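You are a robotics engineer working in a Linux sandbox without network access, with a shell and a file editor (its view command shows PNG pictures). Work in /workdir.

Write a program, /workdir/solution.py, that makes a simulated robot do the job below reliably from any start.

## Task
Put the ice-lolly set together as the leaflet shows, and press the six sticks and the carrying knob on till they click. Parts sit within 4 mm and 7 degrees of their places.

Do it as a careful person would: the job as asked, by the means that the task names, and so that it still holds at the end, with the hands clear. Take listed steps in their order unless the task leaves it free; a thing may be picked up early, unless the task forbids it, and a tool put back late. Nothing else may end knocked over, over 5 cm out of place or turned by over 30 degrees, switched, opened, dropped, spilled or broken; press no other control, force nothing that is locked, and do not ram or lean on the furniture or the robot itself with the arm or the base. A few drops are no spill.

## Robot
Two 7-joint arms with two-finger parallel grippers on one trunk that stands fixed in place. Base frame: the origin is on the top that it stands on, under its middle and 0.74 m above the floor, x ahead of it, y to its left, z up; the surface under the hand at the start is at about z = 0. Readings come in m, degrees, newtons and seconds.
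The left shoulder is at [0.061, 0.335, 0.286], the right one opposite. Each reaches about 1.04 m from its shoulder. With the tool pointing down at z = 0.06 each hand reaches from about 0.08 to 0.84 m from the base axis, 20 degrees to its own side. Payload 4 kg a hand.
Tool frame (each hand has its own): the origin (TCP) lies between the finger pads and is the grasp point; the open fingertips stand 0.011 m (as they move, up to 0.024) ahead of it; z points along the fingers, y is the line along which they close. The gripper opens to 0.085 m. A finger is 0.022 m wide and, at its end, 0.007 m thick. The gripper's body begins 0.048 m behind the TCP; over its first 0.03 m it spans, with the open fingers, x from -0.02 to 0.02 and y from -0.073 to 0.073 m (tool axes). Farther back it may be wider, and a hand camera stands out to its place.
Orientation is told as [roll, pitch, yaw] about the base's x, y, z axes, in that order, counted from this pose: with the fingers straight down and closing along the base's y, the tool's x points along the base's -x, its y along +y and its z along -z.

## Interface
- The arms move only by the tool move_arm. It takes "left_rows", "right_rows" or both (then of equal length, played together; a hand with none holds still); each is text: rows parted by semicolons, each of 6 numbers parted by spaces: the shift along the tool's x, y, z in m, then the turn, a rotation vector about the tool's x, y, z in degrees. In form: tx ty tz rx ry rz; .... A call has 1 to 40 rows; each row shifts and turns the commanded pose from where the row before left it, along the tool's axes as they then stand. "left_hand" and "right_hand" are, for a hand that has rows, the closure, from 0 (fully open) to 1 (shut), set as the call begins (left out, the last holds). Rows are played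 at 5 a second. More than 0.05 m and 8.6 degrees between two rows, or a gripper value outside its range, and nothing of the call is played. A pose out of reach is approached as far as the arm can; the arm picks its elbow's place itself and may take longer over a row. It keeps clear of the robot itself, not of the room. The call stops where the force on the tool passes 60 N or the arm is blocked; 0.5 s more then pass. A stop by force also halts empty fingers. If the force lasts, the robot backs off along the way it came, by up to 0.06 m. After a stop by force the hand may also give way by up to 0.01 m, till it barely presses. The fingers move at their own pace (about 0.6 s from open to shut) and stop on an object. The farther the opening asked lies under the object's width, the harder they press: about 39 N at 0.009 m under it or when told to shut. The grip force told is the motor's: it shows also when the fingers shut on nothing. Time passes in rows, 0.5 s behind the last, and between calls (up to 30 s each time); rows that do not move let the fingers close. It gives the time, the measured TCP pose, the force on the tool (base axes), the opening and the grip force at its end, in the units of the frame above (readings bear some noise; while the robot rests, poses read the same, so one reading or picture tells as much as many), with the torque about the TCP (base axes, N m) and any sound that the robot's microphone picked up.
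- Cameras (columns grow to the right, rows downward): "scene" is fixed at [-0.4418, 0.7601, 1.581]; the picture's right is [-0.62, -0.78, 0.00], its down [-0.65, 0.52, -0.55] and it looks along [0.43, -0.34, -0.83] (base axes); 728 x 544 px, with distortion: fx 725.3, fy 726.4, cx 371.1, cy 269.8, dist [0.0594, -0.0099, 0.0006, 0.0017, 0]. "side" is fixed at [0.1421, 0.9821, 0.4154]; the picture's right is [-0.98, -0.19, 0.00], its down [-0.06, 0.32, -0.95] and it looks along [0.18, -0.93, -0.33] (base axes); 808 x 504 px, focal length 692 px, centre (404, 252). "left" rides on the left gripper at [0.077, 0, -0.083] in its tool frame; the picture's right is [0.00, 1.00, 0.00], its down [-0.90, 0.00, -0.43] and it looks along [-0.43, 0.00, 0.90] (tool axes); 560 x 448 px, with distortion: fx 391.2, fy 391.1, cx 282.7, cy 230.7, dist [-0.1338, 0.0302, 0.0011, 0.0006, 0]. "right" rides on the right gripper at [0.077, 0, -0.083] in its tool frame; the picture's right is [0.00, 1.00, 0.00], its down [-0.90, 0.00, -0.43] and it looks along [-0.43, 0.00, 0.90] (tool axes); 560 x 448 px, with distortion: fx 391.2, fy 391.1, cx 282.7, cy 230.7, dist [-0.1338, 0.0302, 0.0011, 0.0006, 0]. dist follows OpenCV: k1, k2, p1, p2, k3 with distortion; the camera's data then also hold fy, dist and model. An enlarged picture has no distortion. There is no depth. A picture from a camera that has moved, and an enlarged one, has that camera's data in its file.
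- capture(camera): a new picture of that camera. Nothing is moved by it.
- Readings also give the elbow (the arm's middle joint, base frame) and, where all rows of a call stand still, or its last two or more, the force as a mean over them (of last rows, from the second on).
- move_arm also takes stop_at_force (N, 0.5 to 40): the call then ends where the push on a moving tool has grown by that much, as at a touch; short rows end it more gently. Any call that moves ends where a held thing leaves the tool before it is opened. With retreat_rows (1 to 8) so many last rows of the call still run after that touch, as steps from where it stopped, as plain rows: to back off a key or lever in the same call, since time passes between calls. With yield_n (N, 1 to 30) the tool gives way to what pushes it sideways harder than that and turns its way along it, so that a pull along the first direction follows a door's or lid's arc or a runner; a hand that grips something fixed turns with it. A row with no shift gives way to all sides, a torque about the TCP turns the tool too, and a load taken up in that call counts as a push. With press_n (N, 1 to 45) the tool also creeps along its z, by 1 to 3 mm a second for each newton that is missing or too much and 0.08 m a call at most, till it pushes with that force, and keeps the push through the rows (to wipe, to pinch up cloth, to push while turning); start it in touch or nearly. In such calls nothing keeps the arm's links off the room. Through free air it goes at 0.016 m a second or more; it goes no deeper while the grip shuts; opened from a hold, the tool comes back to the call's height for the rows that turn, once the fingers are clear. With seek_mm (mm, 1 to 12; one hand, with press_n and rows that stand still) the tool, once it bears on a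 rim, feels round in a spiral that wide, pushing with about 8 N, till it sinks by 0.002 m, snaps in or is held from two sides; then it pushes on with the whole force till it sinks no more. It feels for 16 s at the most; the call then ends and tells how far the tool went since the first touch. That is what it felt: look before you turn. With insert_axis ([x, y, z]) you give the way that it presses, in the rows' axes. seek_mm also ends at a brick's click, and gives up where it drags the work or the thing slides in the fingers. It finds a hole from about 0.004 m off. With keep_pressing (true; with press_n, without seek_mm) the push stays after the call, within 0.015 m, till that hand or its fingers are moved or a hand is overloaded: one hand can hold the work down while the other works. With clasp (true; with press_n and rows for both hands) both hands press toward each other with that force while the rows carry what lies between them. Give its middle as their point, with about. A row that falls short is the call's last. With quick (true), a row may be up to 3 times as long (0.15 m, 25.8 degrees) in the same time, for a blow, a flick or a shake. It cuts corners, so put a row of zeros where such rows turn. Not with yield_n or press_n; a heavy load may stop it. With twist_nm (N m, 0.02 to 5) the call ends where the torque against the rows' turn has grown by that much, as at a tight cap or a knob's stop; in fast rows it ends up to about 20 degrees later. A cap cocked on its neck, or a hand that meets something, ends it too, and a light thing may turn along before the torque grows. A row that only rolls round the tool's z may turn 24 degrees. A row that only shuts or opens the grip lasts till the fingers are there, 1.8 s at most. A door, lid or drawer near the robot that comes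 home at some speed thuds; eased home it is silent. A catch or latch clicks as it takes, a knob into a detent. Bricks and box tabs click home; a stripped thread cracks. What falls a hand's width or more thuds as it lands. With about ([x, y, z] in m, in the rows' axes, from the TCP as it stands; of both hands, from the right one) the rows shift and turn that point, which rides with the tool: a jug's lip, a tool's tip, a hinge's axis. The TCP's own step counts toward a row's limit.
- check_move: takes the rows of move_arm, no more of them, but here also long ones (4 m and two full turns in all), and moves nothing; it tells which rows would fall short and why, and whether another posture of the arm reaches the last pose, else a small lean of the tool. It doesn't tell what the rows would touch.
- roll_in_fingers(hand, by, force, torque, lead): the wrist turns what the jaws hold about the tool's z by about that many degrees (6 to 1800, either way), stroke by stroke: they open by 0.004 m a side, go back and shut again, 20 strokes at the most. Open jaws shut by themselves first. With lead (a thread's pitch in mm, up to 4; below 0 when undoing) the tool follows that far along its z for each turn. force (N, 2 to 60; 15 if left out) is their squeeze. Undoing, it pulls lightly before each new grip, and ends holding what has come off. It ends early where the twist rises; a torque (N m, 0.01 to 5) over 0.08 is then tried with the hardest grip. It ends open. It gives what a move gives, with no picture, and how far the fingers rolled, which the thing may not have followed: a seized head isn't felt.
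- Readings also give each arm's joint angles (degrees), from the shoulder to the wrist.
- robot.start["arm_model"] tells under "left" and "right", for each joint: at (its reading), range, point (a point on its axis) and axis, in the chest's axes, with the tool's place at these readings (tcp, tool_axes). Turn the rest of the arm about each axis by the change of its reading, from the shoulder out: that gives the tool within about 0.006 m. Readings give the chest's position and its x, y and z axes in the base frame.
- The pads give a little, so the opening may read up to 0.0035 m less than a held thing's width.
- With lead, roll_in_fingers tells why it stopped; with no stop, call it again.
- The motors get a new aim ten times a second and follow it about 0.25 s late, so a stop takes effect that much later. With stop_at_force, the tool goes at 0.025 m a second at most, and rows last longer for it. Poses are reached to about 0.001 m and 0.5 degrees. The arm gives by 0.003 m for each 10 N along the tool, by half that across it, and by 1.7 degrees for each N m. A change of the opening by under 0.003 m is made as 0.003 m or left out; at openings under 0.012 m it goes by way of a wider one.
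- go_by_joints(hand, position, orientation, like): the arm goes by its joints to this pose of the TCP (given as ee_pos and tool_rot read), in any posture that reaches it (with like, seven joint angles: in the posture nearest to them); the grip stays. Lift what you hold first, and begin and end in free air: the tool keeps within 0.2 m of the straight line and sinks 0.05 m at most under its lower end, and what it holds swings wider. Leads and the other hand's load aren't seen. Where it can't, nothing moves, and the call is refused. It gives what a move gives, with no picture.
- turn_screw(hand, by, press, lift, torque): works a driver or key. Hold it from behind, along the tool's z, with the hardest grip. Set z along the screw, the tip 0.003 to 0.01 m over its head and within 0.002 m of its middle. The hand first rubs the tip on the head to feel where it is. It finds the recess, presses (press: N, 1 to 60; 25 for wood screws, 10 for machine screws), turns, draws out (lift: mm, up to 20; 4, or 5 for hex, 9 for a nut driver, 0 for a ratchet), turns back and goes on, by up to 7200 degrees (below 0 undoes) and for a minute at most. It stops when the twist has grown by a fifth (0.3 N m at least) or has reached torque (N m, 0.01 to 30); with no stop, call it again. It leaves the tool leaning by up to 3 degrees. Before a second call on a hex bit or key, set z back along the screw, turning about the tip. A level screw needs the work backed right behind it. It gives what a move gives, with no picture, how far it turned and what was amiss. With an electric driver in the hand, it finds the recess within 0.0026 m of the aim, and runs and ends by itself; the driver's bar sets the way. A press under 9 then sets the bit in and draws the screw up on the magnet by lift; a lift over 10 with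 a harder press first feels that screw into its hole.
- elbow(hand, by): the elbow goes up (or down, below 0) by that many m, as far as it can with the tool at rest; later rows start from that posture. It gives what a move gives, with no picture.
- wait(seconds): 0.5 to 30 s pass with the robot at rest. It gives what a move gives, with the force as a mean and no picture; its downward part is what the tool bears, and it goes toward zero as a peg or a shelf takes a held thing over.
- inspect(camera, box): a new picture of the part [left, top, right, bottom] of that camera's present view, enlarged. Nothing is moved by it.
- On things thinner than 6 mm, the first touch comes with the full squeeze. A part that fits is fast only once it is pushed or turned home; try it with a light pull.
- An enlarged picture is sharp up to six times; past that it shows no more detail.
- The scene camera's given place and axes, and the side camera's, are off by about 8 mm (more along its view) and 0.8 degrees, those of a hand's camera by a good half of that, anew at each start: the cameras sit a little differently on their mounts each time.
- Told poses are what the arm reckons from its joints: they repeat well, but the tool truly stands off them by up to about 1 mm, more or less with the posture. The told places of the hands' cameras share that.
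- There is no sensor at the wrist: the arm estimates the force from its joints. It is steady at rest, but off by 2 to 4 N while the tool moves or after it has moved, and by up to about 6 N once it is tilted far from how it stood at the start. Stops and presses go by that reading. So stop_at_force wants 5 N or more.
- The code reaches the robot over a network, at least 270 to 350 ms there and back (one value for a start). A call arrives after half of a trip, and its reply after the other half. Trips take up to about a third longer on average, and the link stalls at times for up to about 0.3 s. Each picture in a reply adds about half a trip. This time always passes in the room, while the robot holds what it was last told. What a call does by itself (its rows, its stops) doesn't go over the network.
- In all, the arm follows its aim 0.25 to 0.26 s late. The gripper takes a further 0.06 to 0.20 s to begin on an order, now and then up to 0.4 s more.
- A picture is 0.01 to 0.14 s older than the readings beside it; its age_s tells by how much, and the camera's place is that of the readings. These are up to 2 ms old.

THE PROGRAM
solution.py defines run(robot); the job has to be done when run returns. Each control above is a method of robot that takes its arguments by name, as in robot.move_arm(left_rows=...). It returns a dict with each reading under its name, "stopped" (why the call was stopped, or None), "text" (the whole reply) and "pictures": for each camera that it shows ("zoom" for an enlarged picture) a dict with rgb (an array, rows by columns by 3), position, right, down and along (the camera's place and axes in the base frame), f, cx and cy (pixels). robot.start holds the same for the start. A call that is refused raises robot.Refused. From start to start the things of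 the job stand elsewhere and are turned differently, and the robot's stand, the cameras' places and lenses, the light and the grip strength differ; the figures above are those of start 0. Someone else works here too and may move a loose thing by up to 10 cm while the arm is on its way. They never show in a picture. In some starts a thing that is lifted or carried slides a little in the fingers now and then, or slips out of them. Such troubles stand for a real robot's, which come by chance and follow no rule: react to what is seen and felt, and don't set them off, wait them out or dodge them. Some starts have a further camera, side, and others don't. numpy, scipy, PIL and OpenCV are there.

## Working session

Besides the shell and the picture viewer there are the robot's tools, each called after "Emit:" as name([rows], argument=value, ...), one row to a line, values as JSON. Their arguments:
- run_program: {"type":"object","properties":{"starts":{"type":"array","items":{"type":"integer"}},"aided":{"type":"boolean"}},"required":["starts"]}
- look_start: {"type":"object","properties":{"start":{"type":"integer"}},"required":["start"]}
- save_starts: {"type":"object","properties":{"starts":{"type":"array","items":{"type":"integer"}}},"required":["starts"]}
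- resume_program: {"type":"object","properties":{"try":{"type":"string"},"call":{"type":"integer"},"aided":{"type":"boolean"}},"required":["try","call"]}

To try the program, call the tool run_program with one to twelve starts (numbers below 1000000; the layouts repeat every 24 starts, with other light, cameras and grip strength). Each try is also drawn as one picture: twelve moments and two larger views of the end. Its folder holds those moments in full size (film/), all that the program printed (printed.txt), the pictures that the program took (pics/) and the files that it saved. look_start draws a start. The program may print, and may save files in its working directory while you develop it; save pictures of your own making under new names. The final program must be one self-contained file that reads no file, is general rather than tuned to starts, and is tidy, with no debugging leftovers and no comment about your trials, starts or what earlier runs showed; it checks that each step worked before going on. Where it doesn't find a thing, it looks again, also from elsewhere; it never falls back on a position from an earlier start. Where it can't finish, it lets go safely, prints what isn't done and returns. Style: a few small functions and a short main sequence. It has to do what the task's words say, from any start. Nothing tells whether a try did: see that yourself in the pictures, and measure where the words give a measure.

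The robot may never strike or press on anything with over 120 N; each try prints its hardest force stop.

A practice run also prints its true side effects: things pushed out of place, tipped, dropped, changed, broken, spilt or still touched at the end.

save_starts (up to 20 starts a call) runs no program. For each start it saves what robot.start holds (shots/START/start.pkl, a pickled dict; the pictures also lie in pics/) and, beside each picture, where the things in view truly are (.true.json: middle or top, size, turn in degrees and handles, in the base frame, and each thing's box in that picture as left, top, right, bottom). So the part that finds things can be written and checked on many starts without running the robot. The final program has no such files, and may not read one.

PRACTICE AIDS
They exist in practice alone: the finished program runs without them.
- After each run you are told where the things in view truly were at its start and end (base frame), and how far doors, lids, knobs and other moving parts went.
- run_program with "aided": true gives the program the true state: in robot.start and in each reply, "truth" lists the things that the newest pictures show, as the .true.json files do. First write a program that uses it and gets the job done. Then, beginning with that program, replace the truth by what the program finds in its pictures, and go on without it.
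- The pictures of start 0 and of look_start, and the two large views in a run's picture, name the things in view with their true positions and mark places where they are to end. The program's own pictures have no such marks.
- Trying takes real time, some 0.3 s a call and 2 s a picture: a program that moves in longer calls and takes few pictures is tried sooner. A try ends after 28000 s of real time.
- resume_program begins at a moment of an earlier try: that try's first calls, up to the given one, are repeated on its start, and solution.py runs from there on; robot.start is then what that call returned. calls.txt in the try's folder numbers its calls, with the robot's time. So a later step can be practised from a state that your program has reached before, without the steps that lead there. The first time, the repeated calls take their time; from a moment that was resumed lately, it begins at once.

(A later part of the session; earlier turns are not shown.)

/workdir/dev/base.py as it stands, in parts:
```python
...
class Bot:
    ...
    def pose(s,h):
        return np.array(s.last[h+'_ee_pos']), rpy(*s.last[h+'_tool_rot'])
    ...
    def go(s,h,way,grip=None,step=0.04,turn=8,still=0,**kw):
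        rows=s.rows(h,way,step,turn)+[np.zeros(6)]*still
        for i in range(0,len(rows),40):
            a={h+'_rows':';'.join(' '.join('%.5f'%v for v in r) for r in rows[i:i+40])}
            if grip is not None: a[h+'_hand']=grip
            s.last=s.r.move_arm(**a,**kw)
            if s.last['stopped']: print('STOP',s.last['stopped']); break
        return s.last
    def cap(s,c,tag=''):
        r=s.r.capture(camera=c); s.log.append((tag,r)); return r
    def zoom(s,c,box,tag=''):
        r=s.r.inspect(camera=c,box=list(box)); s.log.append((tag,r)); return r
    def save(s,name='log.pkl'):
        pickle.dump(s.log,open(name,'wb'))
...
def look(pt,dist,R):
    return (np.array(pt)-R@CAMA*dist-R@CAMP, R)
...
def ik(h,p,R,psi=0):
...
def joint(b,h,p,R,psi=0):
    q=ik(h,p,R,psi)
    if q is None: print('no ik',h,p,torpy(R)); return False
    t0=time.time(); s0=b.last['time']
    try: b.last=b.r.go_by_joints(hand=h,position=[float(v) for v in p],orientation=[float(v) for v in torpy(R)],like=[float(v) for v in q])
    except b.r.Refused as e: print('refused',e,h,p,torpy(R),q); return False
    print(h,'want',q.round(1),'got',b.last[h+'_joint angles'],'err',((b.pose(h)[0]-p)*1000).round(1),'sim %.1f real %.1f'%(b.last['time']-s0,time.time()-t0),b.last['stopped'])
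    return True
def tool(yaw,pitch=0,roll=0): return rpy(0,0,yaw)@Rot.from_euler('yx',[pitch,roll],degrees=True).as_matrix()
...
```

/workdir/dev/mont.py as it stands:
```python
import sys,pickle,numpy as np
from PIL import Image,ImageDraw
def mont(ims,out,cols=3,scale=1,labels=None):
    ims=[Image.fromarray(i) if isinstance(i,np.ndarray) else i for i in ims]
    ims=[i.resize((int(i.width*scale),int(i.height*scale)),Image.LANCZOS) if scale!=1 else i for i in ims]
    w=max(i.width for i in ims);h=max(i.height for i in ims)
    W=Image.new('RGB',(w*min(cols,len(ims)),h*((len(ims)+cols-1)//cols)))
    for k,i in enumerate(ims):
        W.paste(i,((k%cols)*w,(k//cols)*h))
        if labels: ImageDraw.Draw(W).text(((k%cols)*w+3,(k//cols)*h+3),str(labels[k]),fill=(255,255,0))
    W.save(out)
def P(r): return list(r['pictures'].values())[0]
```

View /workdir/v/a.png

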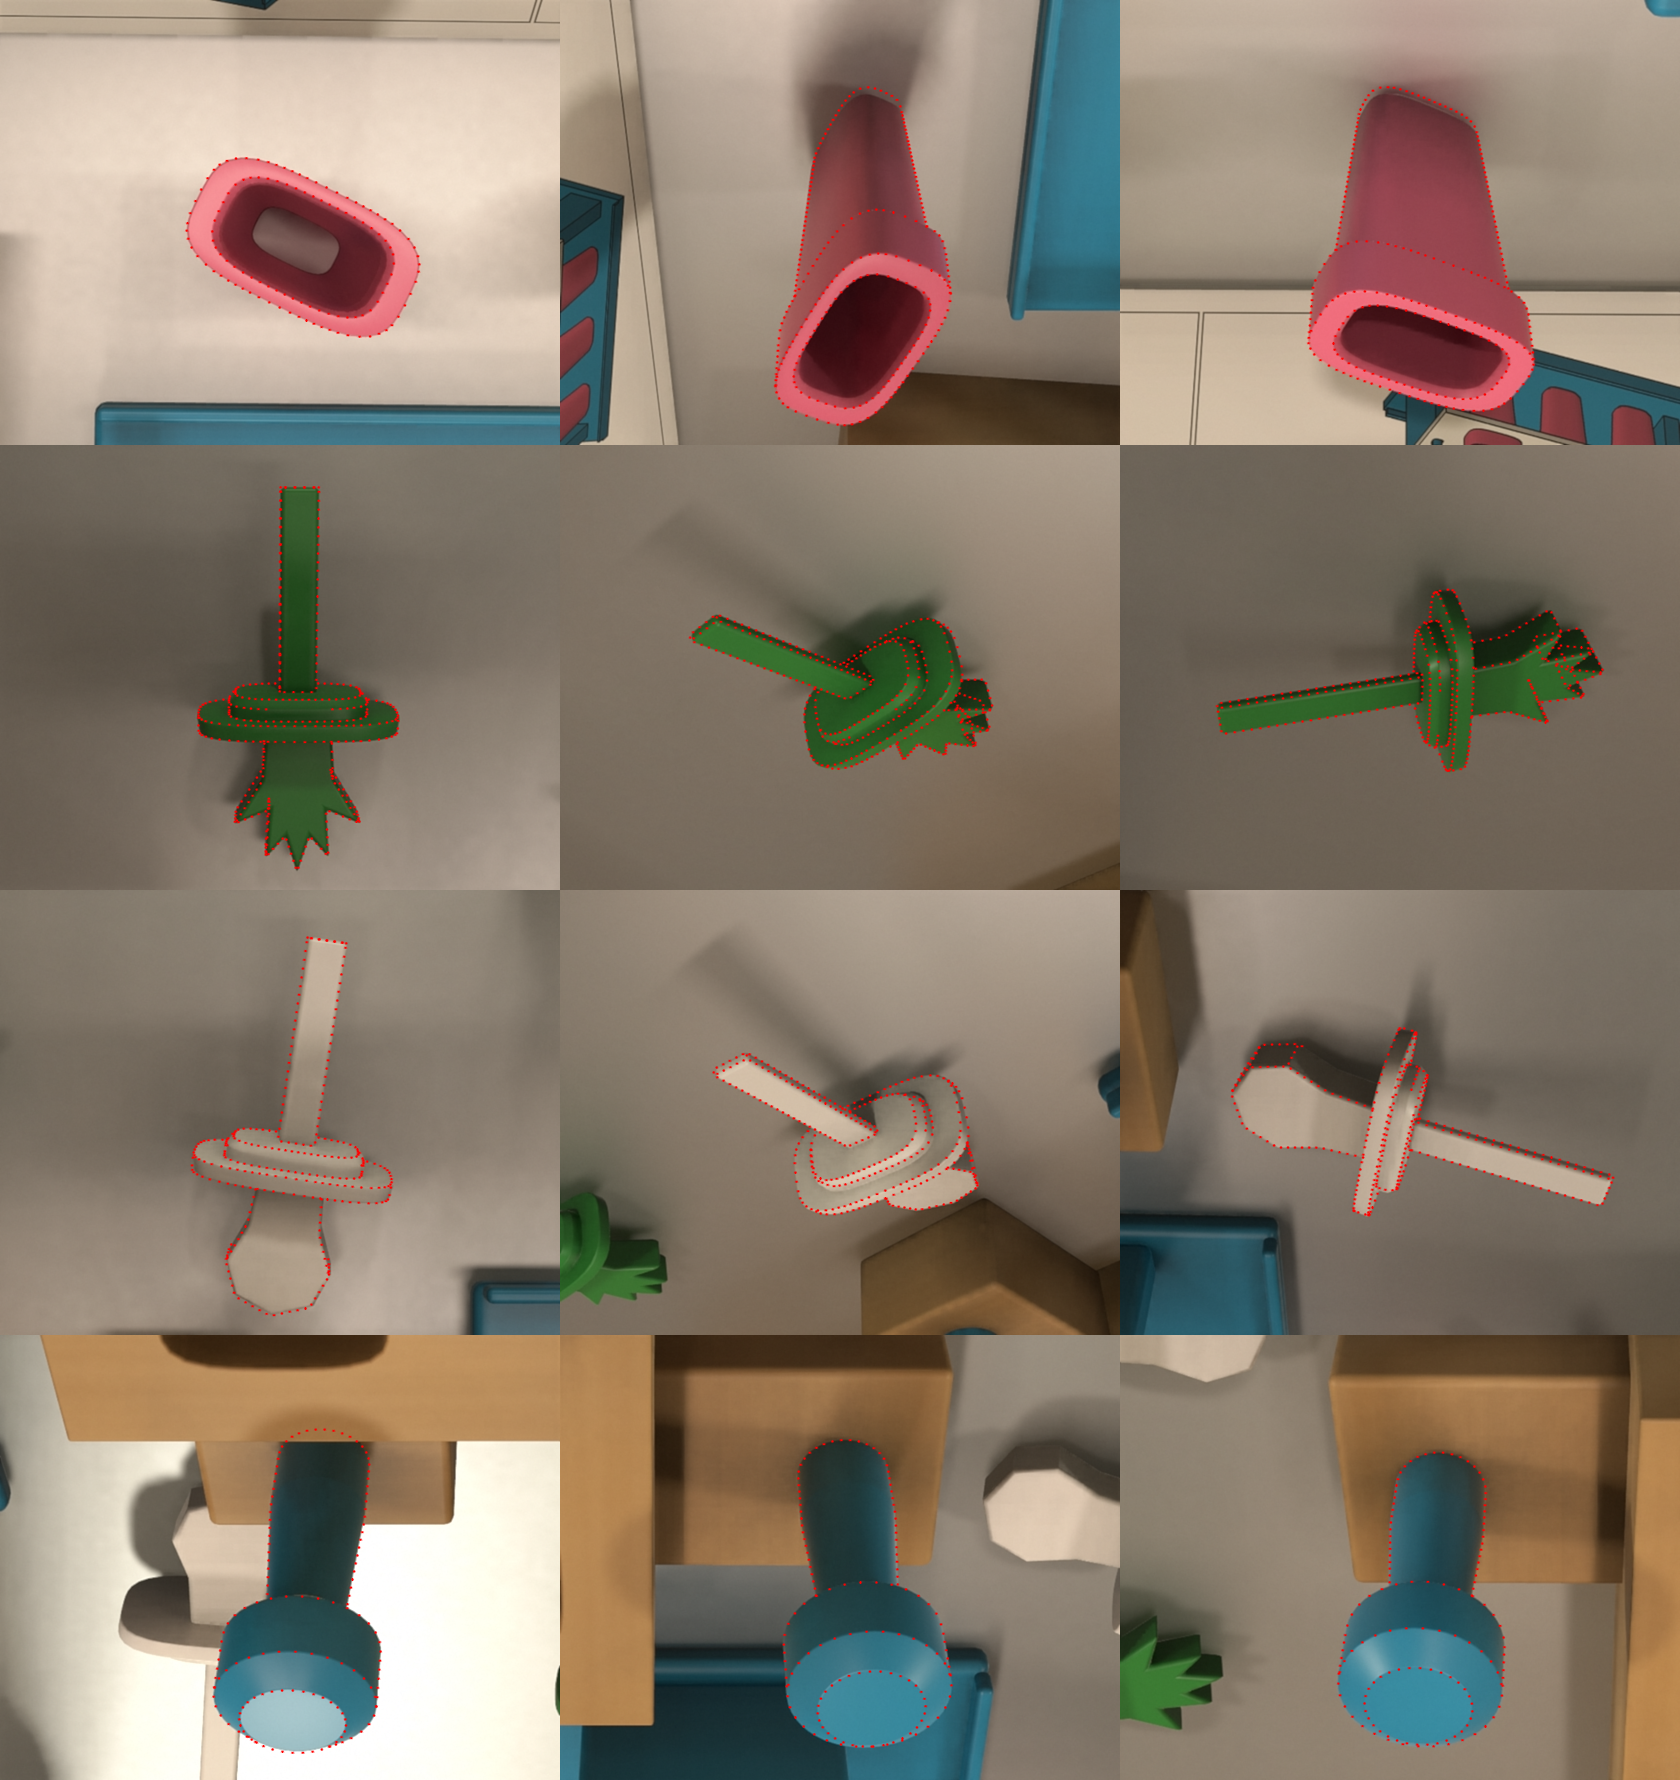

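```bash
cd /workdir; cat >> dev/base.py <<'E'
def mv(b,h,p,R,**kw):
    t0=time.time(); s0=b.last['time']
    r=b.go(h,[(p,R)],step=.049,turn=8.5,**kw); q=ik(h,p,R)
    print(h,'psi0',None if q is None else q.round(0),'got',r[h+'_joint angles'],'elb',r[h+'_elbow'],'err',((b.pose(h)[0]-p)*1000).round(1),'sim %.1f real %.1f'%(r['time']-s0,time.time()-t0),r['stopped'])
    return r
def snap(b,h,tag,box=None):
    r=b.cap(h,tag) if box is None else b.zoom(h,box,tag)
    r['pose']=b.pose(h); r['hand']=h; r['state']={k:v for k,v in b.last.items() if k not in('pictures',)}
    return list(r['pictures'].values())[0]
E
cat dev/base.py > solution.py; cat >> solution.py <<'E'
def run(robot):
    b=Bot(robot); print('wall',time.time())
    joint(b,'left',(0.35,0.40,0.25),tool(180))
    h='right'
    mv(b,h,(0.33,-0.1,0.25),tool(-90))
    for g in (0,.42,.68,.88):
        r=b.go(h,[],grip=g,still=1); print(g,r['right_width'],r['time'])
        snap(b,h,'finger'); snap(b,h,'finger',(0,224,280,448) if g==0 else (100,200,380,424))
    for p,y in (((0.5,-0.3,0.2),-90),((0.45,-0.4,0.2),-150),((0.3,-0.4,0.2),-100),((0.2,-0.1,0.2),-100),((0.15,0.05,0.2),-180),((0.33,0.05,0.2),90),((0.33,-0.1,0.2),90)):
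        mv(b,h,p,tool(y))
    r=b.r.move_arm(right_rows=';'.join(['0 0 0 0 0 -22.5']*4)); b.last=r; print(r['text'])
    r=b.r.move_arm(right_rows=';'.join(['0 0 0 0 0 22.5']*4)); b.last=r; print(r['text'])
    # handover pose
    H=np.array((0.34,0.0,0.22)); c=np.sqrt(.5)
    Rg=np.c_[(0,-c,-c),(1,0,0),(0,c,-c)]; Rg[:,1]=np.cross(Rg[:,2],Rg[:,0])
    Rt=np.c_[(1,0,0),(0,0,0),(0,-c,-c)].astype(float); Rt[:,1]=np.cross(Rt[:,2],Rt[:,0])
    mv(b,h,H-Rg[:,2]*.014,Rg,grip=.42)
    mv(b,'left',H-Rt[:,2]*.16,Rt,grip=.6)
    snap(b,'left','other'); snap(b,'right','other')
    for d in (.08,.05,.033):
        r=mv(b,'left',H-Rt[:,2]*d,Rt); print(r['text'])
    snap(b,'left','other'); snap(b,'right','other'); snap(b,'side','other') if 0 else b.cap('side','other')
    mv(b,'left',H-Rt[:,2]*.2,Rt)
    # outline of the right gripper
    joint(b,'right',(0.3,-0.05,0.2),tool(180))
    p,R=look((0.3,-0.05,0.29),0.30,tool(-90,-55)); joint(b,'left',p,R); snap(b,'left','outline')
    mv(b,'right',(0.3,-0.05,0.2),tool(-90))
    for g in (0,.42,.68,1):
        b.go('right',[],grip=g,still=1); snap(b,'left','outline')
    b.save(); print('wall',time.time())
E
```

```text
(no output)
```

Emit:
run_program(starts=[0,2,8])

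```text
start 0: the program ran to its end; ended at 76 s after 46 calls; force stops 0; side effects: none; picture: runs/007_start0/film.png
truly, at the start (base frame, m): lolly stand middle [0.335, 0.07, 0.049], turned -90.0 degrees; lolly rack middle [0.227, 0.37, 0.037], turned -104.0 degrees; pink lolly mould middle [0.446, 0.134, 0.043], turned 64.0 degrees; pink lolly mould middle [0.217, 0.154, 0.043], turned -117.0 degrees; pink lolly mould middle [0.576, 0.358, 0.043], turned 156.0 degrees; yellow lolly mould middle [0.368, 0.337, 0.051], turned -95.0 degrees; yellow lolly mould middle [0.428, 0.467, 0.043], turned -130.0 degrees; yellow lolly mould middle [0.45, 0.018, 0.043], turned 105.0 degrees; white lolly stick middle [0.375, -0.2, 0.055], turned -90.0 degrees; white lolly stick middle [0.164, 0.036, 0.015], turned -143.0 degrees; white lolly stick middle [0.232, -0.094, 0.015], turned 82.0 degrees; green lolly stick middle [0.513, -0.326, 0.015], turned -14.0 degrees; green lolly stick middle [0.533, -0.213, 0.015], turned 15.0 degrees; green lolly stick middle [0.206, -0.196, 0.015], turned 90.0 degrees; carrying knob middle [0.311, -0.125, 0.061], turned -90.0 degrees; stick block middle [0.378, -0.2, 0.031], turned -90.0 degrees
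truly, at the end (base frame, m): lolly stand middle [0.335, 0.07, 0.049], turned -90.0 degrees; lolly rack middle [0.227, 0.37, 0.037], turned -104.0 degrees; pink lolly mould middle [0.446, 0.134, 0.043], turned 64.0 degrees; pink lolly mould middle [0.217, 0.154, 0.043], turned -117.0 degrees; pink lolly mould middle [0.576, 0.358, 0.043], turned 156.0 degrees; yellow lolly mould middle [0.368, 0.337, 0.051], turned -95.0 degrees; yellow lolly mould middle [0.428, 0.467, 0.043], turned -130.0 degrees; yellow lolly mould middle [0.45, 0.018, 0.043], turned 105.0 degrees; white lolly stick middle [0.375, -0.2, 0.055], turned -90.0 degrees; white lolly stick middle [0.164, 0.036, 0.015], turned -143.0 degrees; white lolly stick middle [0.232, -0.094, 0.015], turned 82.0 degrees; green lolly stick middle [0.513, -0.326, 0.015], turned -14.0 degrees; green lolly stick middle [0.533, -0.213, 0.015], turned 15.0 degrees; green lolly stick middle [0.206, -0.196, 0.015], turned 90.0 degrees; carrying knob middle [0.311, -0.125, 0.061], turned -90.0 degrees; stick block middle [0.378, -0.2, 0.031], turned -90.0 degrees
1.0, 0.0, 0.0], [0.0, 1.0, 0.0], [0.0, 0.0, 1.0]]
left psi0 [ 15.  10.   0. 126. -62.  50.  30.] got [1.5, 10.6, -15.4, 126.1, -61.0, 47.6, 28.5] elb [0.136, 0.3339, 0.7] err [ 0.  -1.2  0. ] sim 1.1 real 0.8 None
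time: 51.4
left_ee_pos: [0.34, 0.0342, 0.2554]
left_tool_rot: [45.3, 0.2, -179.9]
left_ft_force: [0.8, -1.9, 1.3]
left_torque: [0.34, 0.1, -0.19]
left_width: 0.0336
left_grip_force: 0.1
left_joint angles: [1.5, 10.6, -15.4, 126.1, -61.0, 47.6, 28.5]
left_elbow: [0.136, 0.3339, 0.7]
right_ee_pos: [0.34, -0.01, 0.229]
right_tool_rot: [0.0, -44.4, 90.4]
right_ft_force: [-0.9, -0.8, -0.2]
right_torque: [-0.01, 0.09, 0.1]
right_width: 0.0491
right_grip_force: 0.1
right_joint angles: [18.6, 14.1, -1.6, 126.9, -67.6, 45.0, -56.8]
right_elbow: [0.158, -0.3029, 0.6939]
left joints allow a turn about the tool's z of: [150.0, -200.0]
chest position: [0.0, -0.0, 0.2857]
chest axes: [[1.0, 0.0, 0.0], [0.0, 1.0, 0.0], [0.0, 0.0, 1.0]]
left psi0 [ 17.  12.   0. 127. -65.  48.  32.] got [3.1, 12.5, -16.3, 126.5, -62.8, 44.5, 29.2] elb [0.1501, 0.3311, 0.6969] err [0.5 0.7 0.5] sim 1.0 real 1.0 None
time: 52.4
left_ee_pos: [0.3405, 0.024, 0.2438]
left_tool_rot: [45.0, -0.1, -179.8]
left_ft_force: [-0.1, -1.2, 0.9]
left_torque: [0.16, -0.02, 0.11]
left_width: 0.0336
left_grip_force: 0.0
left_joint angles: [3.1, 12.5, -16.3, 126.5, -62.8, 44.5, 29.2]
left_elbow: [0.1501, 0.3311, 0.6969]
right_ee_pos: [0.34, -0.01, 0.229]
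right_tool_rot: [0.0, -44.4, 90.4]
right_ft_force: [-1.0, -0.8, -0.1]
right_torque: [0.0, 0.09, 0.05]
right_width: 0.0491
right_grip_force: 0.0
right_joint angles: [18.6, 14.1, -1.6, 126.9, -67.6, 45.0, -56.8]
right_elbow: [0.158, -0.3029, 0.6939]
left joints allow a turn about the tool's z of: [150.0, -200.0]
chest position: [0.0, -0.0, 0.2857]
chest axes: [[1.0, 0.0, 0.0], [0.0, 1.0, 0.0], [0.0, 0.0, 1.0]]
left psi0 [ -6.  -1.   0. 115. -46.  78.  21.] got [-10.9, -1.1, -4.4, 114.8, -46.1, 77.6, 21.7] elb [0.0511, 0.334, 0.7069] err [-0.9 -0.1 -0.3] sim 3.0 real 1.6 None
right want [ 49.4  15.5  -0.  109.8  -0.   54.7 -49.4] got [49.3, 15.6, 0.0, 109.7, 0.0, 54.7, -49.5] err [-0.1  0.8  0.3] sim 4.4 real 4.7 None
left want [-13.4  -2.1   0.  125.6 -53.8  80.9 -55.2] got [-14.9, -2.0, -1.2, 125.7, -53.7, 81.0, -54.9] err [ 0.   0.3 -0.2] sim 4.8 real 3.6 None
right psi0 [ 49.  15.  -0. 110.  -0.  55.  41.] got [34.8, 16.7, -18.2, 109.3, 6.5, 55.0, 34.4] elb [0.161, -0.2671, 0.689] err [ 0.4 -0.4 -0.4] sim 3.5 real 2.5 None
wall 1798347839.9127882

start 2: the program ran to its end; ended at 77 s after 46 calls; force stops 0; side effects: none; picture: runs/007_start2/film.png
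truly, at the start (base frame, m): lolly stand middle [0.335, 0.07, 0.049], turned -90.0 degrees; lolly rack middle [0.226, 0.376, 0.037], turned -84.0 degrees; pink lolly mould middle [0.494, 0.357, 0.043], turned -31.0 degrees; pink lolly mould middle [0.374, 0.265, 0.051], turned -90.0 degrees; pink lolly mould middle [0.436, 0.34, 0.051], turned -90.0 degrees; yellow lolly mould middle [0.221, 0.148, 0.043], turned 148.0 degrees; yellow lolly mould middle [0.405, 0.523, 0.043], turned 5.0 degrees; yellow lolly mould middle [0.449, 0.169, 0.043], turned -102.0 degrees; white lolly stick middle [0.375, -0.2, 0.055], turned -90.0 degrees; white lolly stick middle [0.256, -0.223, 0.015], turned -106.0 degrees; white lolly stick middle [0.501, -0.356, 0.015], turned 30.0 degrees; green lolly stick middle [0.215, -0.045, 0.015], turned 179.0 degrees; green lolly stick middle [0.37, -0.392, 0.015], turned 94.0 degrees; green lolly stick middle [0.605, -0.243, 0.015], turned 56.0 degrees; carrying knob middle [0.311, -0.125, 0.061], turned -90.0 degrees; stick block middle [0.378, -0.2, 0.031], turned -90.0 degrees
truly, at the end (base frame, m): lolly stand middle [0.335, 0.07, 0.049], turned -90.0 degrees; lolly rack middle [0.226, 0.376, 0.037], turned -84.0 degrees; pink lolly mould middle [0.494, 0.357, 0.043], turned -31.0 degrees; pink lolly mould middle [0.374, 0.265, 0.051], turned -90.0 degrees; pink lolly mould middle [0.436, 0.34, 0.051], turned -90.0 degrees; yellow lolly mould middle [0.221, 0.148, 0.043], turned 148.0 degrees; yellow lolly mould middle [0.405, 0.523, 0.043], turned 5.0 degrees; yellow lolly mould middle [0.449, 0.169, 0.043], turned -102.0 degrees; white lolly stick middle [0.375, -0.2, 0.055], turned -90.0 degrees; white lolly stick middle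 [0.256, -0.223, 0.015], turned -106.0 degrees; white lolly stick middle [0.501, -0.356, 0.015], turned 30.0 degrees; green lolly stick middle [0.215, -0.045, 0.015], turned 179.0 degrees; green lolly stick middle [0.37, -0.392, 0.015], turned 94.0 degrees; green lolly stick middle [0.605, -0.243, 0.015], turned 56.0 degrees; carrying knob middle [0.311, -0.125, 0.061], turned -90.0 degrees; stick block middle [0.378, -0.2, 0.031], turned -90.0 degrees
0], [0.0, 1.0, 0.0], [0.0, 0.0, 1.0]]
left psi0 [ 15.  10.   0. 126. -62.  50.  30.] got [-5.6, 11.4, -23.4, 125.6, -59.1, 46.3, 27.0] elb [0.1401, 0.344, 0.699] err [-0.1  0.2  0.3] sim 1.1 real 1.0 None
time: 51.2
left_ee_pos: [0.3399, 0.0356, 0.2557]
left_tool_rot: [45.3, 0.0, 179.8]
left_ft_force: [-1.8, 0.5, -1.8]
left_torque: [-0.08, -0.12, 0.52]
left_width: 0.0344
left_grip_force: 0.0
left_joint angles: [-5.6, 11.4, -23.4, 125.6, -59.1, 46.3, 27.0]
left_elbow: [0.1401, 0.344, 0.699]
right_ee_pos: [0.34, -0.0095, 0.2288]
right_tool_rot: [-0.1, -44.7, 90.3]
right_ft_force: [0.7, 0.6, 0.5]
right_torque: [0.19, 0.28, -0.25]
right_width: 0.0492
right_grip_force: 0.1
right_joint angles: [4.3, 15.2, -18.7, 126.8, -65.3, 40.3, -58.9]
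right_elbow: [0.168, -0.328, 0.692]
left joints allow a turn about the tool's z of: [280.0, -200.0]
chest position: [-0.0, -0.0001, 0.2858]
chest axes: [[1.0, 0.0, 0.0], [0.0, 1.0, 0.0], [0.0, 0.0, 1.0]]
left psi0 [ 17.  12.   0. 127. -65.  48.  32.] got [-3.3, 13.3, -24.7, 126.4, -61.4, 41.8, 27.7] elb [0.154, 0.3411, 0.696] err [-0.3 -0.7 -1.1] sim 1.1 real 0.9 None
time: 52.3
left_ee_pos: [0.3397, 0.0226, 0.2422]
left_tool_rot: [44.8, 0.1, -179.7]
left_ft_force: [-1.8, 0.9, -1.4]
left_torque: [0.02, -0.28, 0.42]
left_width: 0.0344
left_grip_force: 0.2
left_joint angles: [-3.3, 13.3, -24.7, 126.4, -61.4, 41.8, 27.7]
left_elbow: [0.154, 0.3411, 0.696]
right_ee_pos: [0.34, -0.0096, 0.2287]
right_tool_rot: [-0.1, -44.7, 90.3]
right_ft_force: [0.7, 0.7, 0.6]
right_torque: [0.18, 0.28, -0.25]
right_width: 0.0492
right_grip_force: 0.0
right_joint angles: [4.3, 15.2, -18.7, 126.8, -65.3, 40.4, -58.9]
right_elbow: [0.168, -0.328, 0.692]
left joints allow a turn about the tool's z of: [280.0, -200.0]
chest position: [-0.0, -0.0001, 0.2858]
chest axes: [[1.0, 0.0, 0.0], [0.0, 1.0, 0.0], [0.0, 0.0, 1.0]]
left psi0 [ -6.  -1.   0. 115. -46.  78.  21.] got [-18.6, -0.9, -11.9, 114.3, -45.9, 77.6, 21.3] elb [0.0512, 0.333, 0.707] err [0.5 1.  0.7] sim 3.5 real 1.7 None
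right want [ 49.4  15.5  -0.  109.8  -0.   54.7 -49.4] got [48.5, 15.5, -1.0, 109.9, 0.4, 54.5, -49.7] err [0.3 0.  0. ] sim 4.3 real 4.3 None
left want [-13.4  -2.1   0.  125.6 -53.8  80.9 -55.2] got [-22.1, -1.9, -8.2, 125.5, -53.8, 81.2, -55.1] err [ 0.6 -0.2 -0.3] sim 4.9 real 4.3 None
right psi0 [ 49.  15.  -0. 110.  -0.  55.  41.] got [33.9, 16.8, -19.3, 109.2, 6.7, 55.1, 33.9] elb [0.1629, -0.268, 0.689] err [0.3 0.  0.2] sim 3.7 real 2.7 None
wall 1798347840.9164054

start 8: the program ran to its end; ended at 74 s after 46 calls; force stops 0; side effects: none; picture: runs/007_start8/film.png
truly, at the start (base frame, m): lolly stand middle [0.335, 0.07, 0.049], turned -90.0 degrees; lolly rack middle [0.239, 0.375, 0.037], turned -92.0 degrees; pink lolly mould middle [0.381, 0.416, 0.051], turned -87.0 degrees; pink lolly mould middle [0.388, 0.266, 0.051], turned -87.0 degrees; pink lolly mould middle [0.184, 0.133, 0.043], turned 84.0 degrees; yellow lolly mould middle [0.454, 0.151, 0.043], turned -64.0 degrees; yellow lolly mould middle [0.404, 0.554, 0.043], turned -41.0 degrees; yellow lolly mould middle [0.546, 0.417, 0.043], turned -111.0 degrees; white lolly stick middle [0.375, -0.2, 0.055], turned -90.0 degrees; white lolly stick middle [0.167, -0.002, 0.015], turned -65.0 degrees; white lolly stick middle [0.15, -0.117, 0.015], turned 20.0 degrees; green lolly stick middle [0.185, -0.263, 0.015], turned -58.0 degrees; green lolly stick middle [0.581, -0.22, 0.015], turned 146.0 degrees; green lolly stick middle [0.568, -0.328, 0.015], turned -72.0 degrees; carrying knob middle [0.311, -0.125, 0.061], turned -90.0 degrees; mould block middle [0.415, 0.343, 0.018], turned -87.0 degrees
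truly, at the end (base frame, m): lolly stand middle [0.335, 0.07, 0.049], turned -90.0 degrees; lolly rack middle [0.239, 0.375, 0.037], turned -92.0 degrees; pink lolly mould middle [0.381, 0.416, 0.051], turned -87.0 degrees; pink lolly mould middle [0.388, 0.266, 0.051], turned -87.0 degrees; pink lolly mould middle [0.184, 0.133, 0.043], turned 84.0 degrees; yellow lolly mould middle [0.454, 0.151, 0.043], turned -64.0 degrees; yellow lolly mould middle [0.404, 0.554, 0.043], turned -41.0 degrees; yellow lolly mould middle [0.546, 0.417, 0.043], turned -111.0 degrees; white lolly stick middle [0.375, -0.2, 0.055], turned -90.0 degrees; white lolly stick middle [0.167, -0.002, 0.015], turned -65.0 degrees; white lolly stick middle [0.15, -0.117, 0.015], turned 20.0 degrees; green lolly stick middle [0.185, -0.263, 0.015], turned -58.0 degrees; green lolly stick middle [0.581, -0.22, 0.015], turned 146.0 degrees; green lolly stick middle [0.568, -0.328, 0.015], turned -72.0 degrees; carrying knob middle [0.311, -0.125, 0.061], turned -90.0 degrees; stick block middle [0.378, -0.2, 0.031], turned -90.0 degrees
0], [0.0, 0.0, 1.0]]
left psi0 [ 15.  10.   0. 126. -62.  50.  30.] got [1.8, 10.5, -14.8, 126.0, -60.7, 48.1, 28.4] elb [0.1349, 0.333, 0.7001] err [-0.3  0.2  0.5] sim 1.0 real 0.9 None
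time: 49.0
left_ee_pos: [0.3397, 0.0356, 0.2559]
left_tool_rot: [45.3, 0.0, 180.0]
left_ft_force: [-0.6, -1.9, -1.0]
left_torque: [-0.06, 0.07, -0.26]
left_width: 0.0336
left_grip_force: 0.0
left_joint angles: [1.8, 10.5, -14.8, 126.0, -60.7, 48.1, 28.4]
left_elbow: [0.1349, 0.333, 0.7001]
right_ee_pos: [0.3408, -0.0099, 0.2298]
right_tool_rot: [0.2, -44.9, 89.7]
right_ft_force: [-2.3, -1.0, -0.5]
right_torque: [-0.07, -0.14, -0.12]
right_width: 0.0492
right_grip_force: 0.0
right_joint angles: [21.2, 14.0, 1.9, 127.3, -69.1, 46.0, -55.6]
right_elbow: [0.1569, -0.2981, 0.6939]
left joints allow a turn about the tool's z of: [150.0, -200.0]
chest position: [-0.0001, -0.0, 0.2858]
chest axes: [[1.0, 0.0, 0.0], [0.0, 1.0, 0.0], [0.0, 0.0, 1.0]]
left psi0 [ 17.  12.   0. 127. -65.  48.  32.] got [3.7, 12.7, -16.0, 126.3, -62.5, 44.5, 29.1] elb [0.151, 0.33, 0.6969] err [ 0.5 -0.1 -0.7] sim 1.0 real 1.1 None
time: 50.0
left_ee_pos: [0.3405, 0.0232, 0.2426]
left_tool_rot: [44.8, -0.1, 180.0]
left_ft_force: [0.3, -0.6, -1.3]
left_torque: [-0.33, 0.23, -0.28]
left_width: 0.0336
left_grip_force: 0.0
left_joint angles: [3.7, 12.7, -16.0, 126.3, -62.5, 44.5, 29.1]
left_elbow: [0.151, 0.33, 0.6969]
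right_ee_pos: [0.3408, -0.01, 0.2298]
right_tool_rot: [0.3, -44.9, 89.7]
right_ft_force: [-2.3, -0.9, -0.5]
right_torque: [-0.1, -0.15, -0.1]
right_width: 0.0492
right_grip_force: 0.1
right_joint angles: [21.2, 14.0, 1.9, 127.3, -69.1, 46.0, -55.6]
right_elbow: [0.1569, -0.2981, 0.6939]
left joints allow a turn about the tool's z of: [150.0, -200.0]
chest position: [-0.0001, -0.0, 0.2858]
chest axes: [[1.0, 0.0, 0.0], [0.0, 1.0, 0.0], [0.0, 0.0, 1.0]]
left psi0 [ -6.  -1.   0. 115. -46.  78.  21.] got [-10.3, -1.0, -4.0, 114.4, -45.8, 77.7, 21.1] elb [0.051, 0.3338, 0.7071] err [-0.2 -0.   0.4] sim 3.1 real 1.7 None
right want [ 49.4  15.5  -0.  109.8  -0.   54.7 -49.4] got [48.4, 15.6, -1.1, 109.7, 0.4, 54.8, -50.0] err [ 0.   0.3 -0.2] sim 4.4 real 4.3 None
left want [-13.4  -2.1   0.  125.6 -53.8  80.9 -55.2] got [-14.4, -2.3, -0.8, 125.7, -53.6, 80.9, -55.2] err [-0.4  0.1 -0.1] sim 4.9 real 4.7 None
right psi0 [ 49.  15.  -0. 110.  -0.  55.  41.] got [33.8, 16.6, -19.4, 109.6, 6.8, 54.7, 33.9] elb [0.162, -0.2689, 0.69] err [-0.2 -0.2 -0.2] sim 3.5 real 2.8 None
wall 1798347834.246284
```

```bash
cd /workdir; grep -h "wall" runs/007_start*/printed.txt; grep -E "psi0|want|^0|right_joint" runs/007_start0/printed.txt | head -22|cut -c1-200;  grep -E "psi0" runs/007_start2/printed.txt | head -9|cut -c1-200; python3 -c "
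import sys; sys.path.insert(0,'dev')
from mont import *
L=pickle.load(open('runs/007_start0/log.pkl','rb'))
mont([P(r)['rgb'] for t,r in L if t=='finger'][:6],'v/a.png',3)
mont([P(r)['rgb'][:448,:560] if 'side' not in r['pictures'] else P(r)['rgb'][:448,100:660] for t,r in L if t!='finger'][2:],'v/b.png',3)
"
```

```text
wall 1798347756.088088
wall 1798347839.9127882
wall 1798347755.5797315
wall 1798347840.9164054
wall 1798347754.5029058
wall 1798347834.246284
left want [-13.6   2.7  -0.  115.    0.   62.2  13.6] got [-9.4, 2.7, 4.7, 115.0, -0.3, 62.4, 14.2] err [0.2 0.1 0.7] sim 8.9 real 6.9 None
right psi0 [ 40.  10.  -0. 107.  -0.  63.  50.] got [47.1, 10.0, 8.2, 106.6, -1.5, 63.5, 51.3] elb [0.115, -0.279, 0.7] err [ 0.5  0.1 -0.3] sim 3.2 real 3.2 None
0 0.0853 13.1
0.42 0.0491 15.4
0.68 0.0272 17.8
0.88 0.0099 20.1
right psi0 [ 4. 24. -0. 97. -0. 59. 86.] got [16.6, 24.5, 18.3, 97.2, -8.7, 59.8, 94.6] elb [0.23, -0.2849, 0.6681] err [ 0.2  0.  -0.9] sim 3.1 real 1.8 None
right psi0 [-10.  19.  -0. 105.  -0.  56.  40.] got [15.4, 20.4, 34.9, 106.0, -14.3, 57.9, 55.5] elb [0.2062, -0.2959, 0.6791] err [0.3 0.1 0.6] sim 2.5 real 2.2 None
right psi0 [-16.   1.  -0. 128.  -0.  51.  96.] got [11.8, -0.4, 28.3, 129.2, 0.7, 50.7, 96.3] elb [0.0611, -0.3359, 0.7071] err [-0.1 -0.5 -0.1] sim 2.0 real 2.3 None
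right psi0 [ 59.   3.   0. 125.  -0.  51.  21.] got [43.7, 3.9, -14.8, 124.6, 1.0, 51.8, 20.7] elb [0.0829, -0.3161, 0.706] err [2.1 0.1 1.5] sim 3.0 real 2.4 None
right psi0 [ 77.  18.  -0. 106.  -0.  56. -77.] got [71.5, 18.5, -6.2, 105.7, 2.0, 56.1, -78.5] elb [0.1069, -0.206, 0.685] err [-0.5  0.2 -0.5] sim 2.9 real 3.2 None
right psi0 [  55.   27.   -0.   92.   -0.   61. -145.] got [66.0, 27.0, 17.1, 92.6, -8.9, 61.4, -136.3] elb [0.144, -0.1558, 0.6599] err [-0.2  0.   0.8] sim 3.8 real 2.9 None
right psi0 [  40.   14.   -0.  112.   -0.   54. -130.] got [56.9, 14.0, 20.1, 112.7, -5.6, 54.2, -124.1] elb [0.122, -0.246, 0.6931] err [ 0.4  0.7 -0.4] sim 2.4 real 2.6 None
right_joint angles: [4.6, 19.9, -46.1, 110.9, 17.2, 56.3, -58.4]
right_joint angles: [57.9, 14.0, 21.7, 112.9, -6.6, 54.2, -123.3]
right psi0 [ 20.  14.  -0. 127. -69.  45. -56.] got [18.6, 14.0, -1.6, 126.8, -67.4, 44.9, -56.9] elb [0.158, -0.3029, 0.6939] err [ 0.  -0.2 -0.9] sim 2.1 real 2.5 None
left psi0 [ -0.   1.   0. 119. -49.  70.  22.] got [-2.7, 0.8, -2.4, 118.6, -48.4, 69.9, 22.0] elb [0.065, 0.3361, 0.707] err [-1.1 -0.3 -0.7] sim 2.3 real 1.9 None
left psi0 [ 11.   7.   0. 125. -58.  55.  26.] got [3.4, 7.3, -8.1, 124.6, -56.9, 54.4, 25.9] elb [0.1121, 0.3321, 0.7029] err [ 0.   0.2 -0.7] sim 2.1 real 1.5 None
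right_joint angles: [18.6, 14.0, -1.6, 126.9, -67.6, 45.0, -56.8]
left psi0 [ 15.  10.   0. 126. -62.  50.  30.] got [1.5, 10.6, -15.4, 126.1, -61.0, 47.6, 28.5] elb [0.136, 0.3339, 0.7] err [ 0.  -1.2  0. ] sim 1.1 real 0.8 None
right_joint angles: [18.6, 14.1, -1.6, 126.9, -67.6, 45.0, -56.8]
left psi0 [ 17.  12.   0. 127. -65.  48.  32.] got [3.1, 12.5, -16.3, 126.5, -62.8, 44.5, 29.2] elb [0.1501, 0.3311, 0.6969] err [0.5 0.7 0.5] sim 1.0 real 1.0 None
right psi0 [ 40.  10.  -0. 107.  -0.  63.  50.] got [20.4, 11.7, -23.9, 105.8, 5.5, 63.8, 43.7] elb [0.1399, -0.3071, 0.698] err [-0.5  0.1 -0.3] sim 3.2 real 3.3 None
right psi0 [ 4. 24. -0. 97. -0. 59. 86.] got [-6.1, 24.9, -14.0, 96.5, 6.6, 59.3, 80.1] elb [0.2339, -0.354, 0.6681] err [ 0.4  1.1 -0.7] sim 4.0 real 2.2 None
right psi0 [-10.  19.  -0. 105.  -0.  56.  40.] got [-9.5, 18.6, 1.1, 105.3, -0.4, 56.0, 40.3] elb [0.1911, -0.358, 0.685] err [-0.6 -0.2 -0.4] sim 2.6 real 2.6 None
right psi0 [-16.   1.  -0. 128.  -0.  51.  96.] got [-21.2, 1.0, -4.1, 127.7, -0.2, 51.5, 97.6] elb [0.0649, -0.338, 0.7069] err [ 0.4 -1.5  0.7] sim 2.9 real 2.5 None
right psi0 [ 59.   3.   0. 125.  -0.  51.  21.] got [22.8, 5.9, -38.6, 124.2, 5.1, 51.6, 15.5] elb [0.099, -0.3211, 0.7049] err [ 0.3  1.  -1. ] sim 2.4 real 2.7 None
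right psi0 [ 77.  18.  -0. 106.  -0.  56. -77.] got [60.9, 19.6, -20.0, 105.4, 7.6, 56.5, -84.0] elb [0.1331, -0.212, 0.6829] err [ 0.9 -0.2  0.3] sim 2.9 real 2.5 None
right psi0 [  55.   27.   -0.   92.   -0.   61. -145.] got [57.6, 26.6, 4.9, 92.3, -2.6, 60.8, -142.0] elb [0.1661, -0.1739, 0.6619] err [ 0.3 -0.2  0.9] sim 3.0 real 3.2 None
right psi0 [  40.   14.   -0.  112.   -0.   54. -130.] got [46.4, 13.3, 7.6, 112.9, -2.3, 53.6, -127.7] elb [0.1309, -0.263, 0.695] err [-1.  -1.2  0. ] sim 1.8 real 1.5 None
right psi0 [ 20.  14.  -0. 127. -69.  45. -56.] got [4.4, 15.2, -18.7, 126.7, -65.1, 40.3, -59.0] elb [0.168, -0.327, 0.6919] err [ 0.   0.3 -1.3] sim 2.4 real 2.1 None
```

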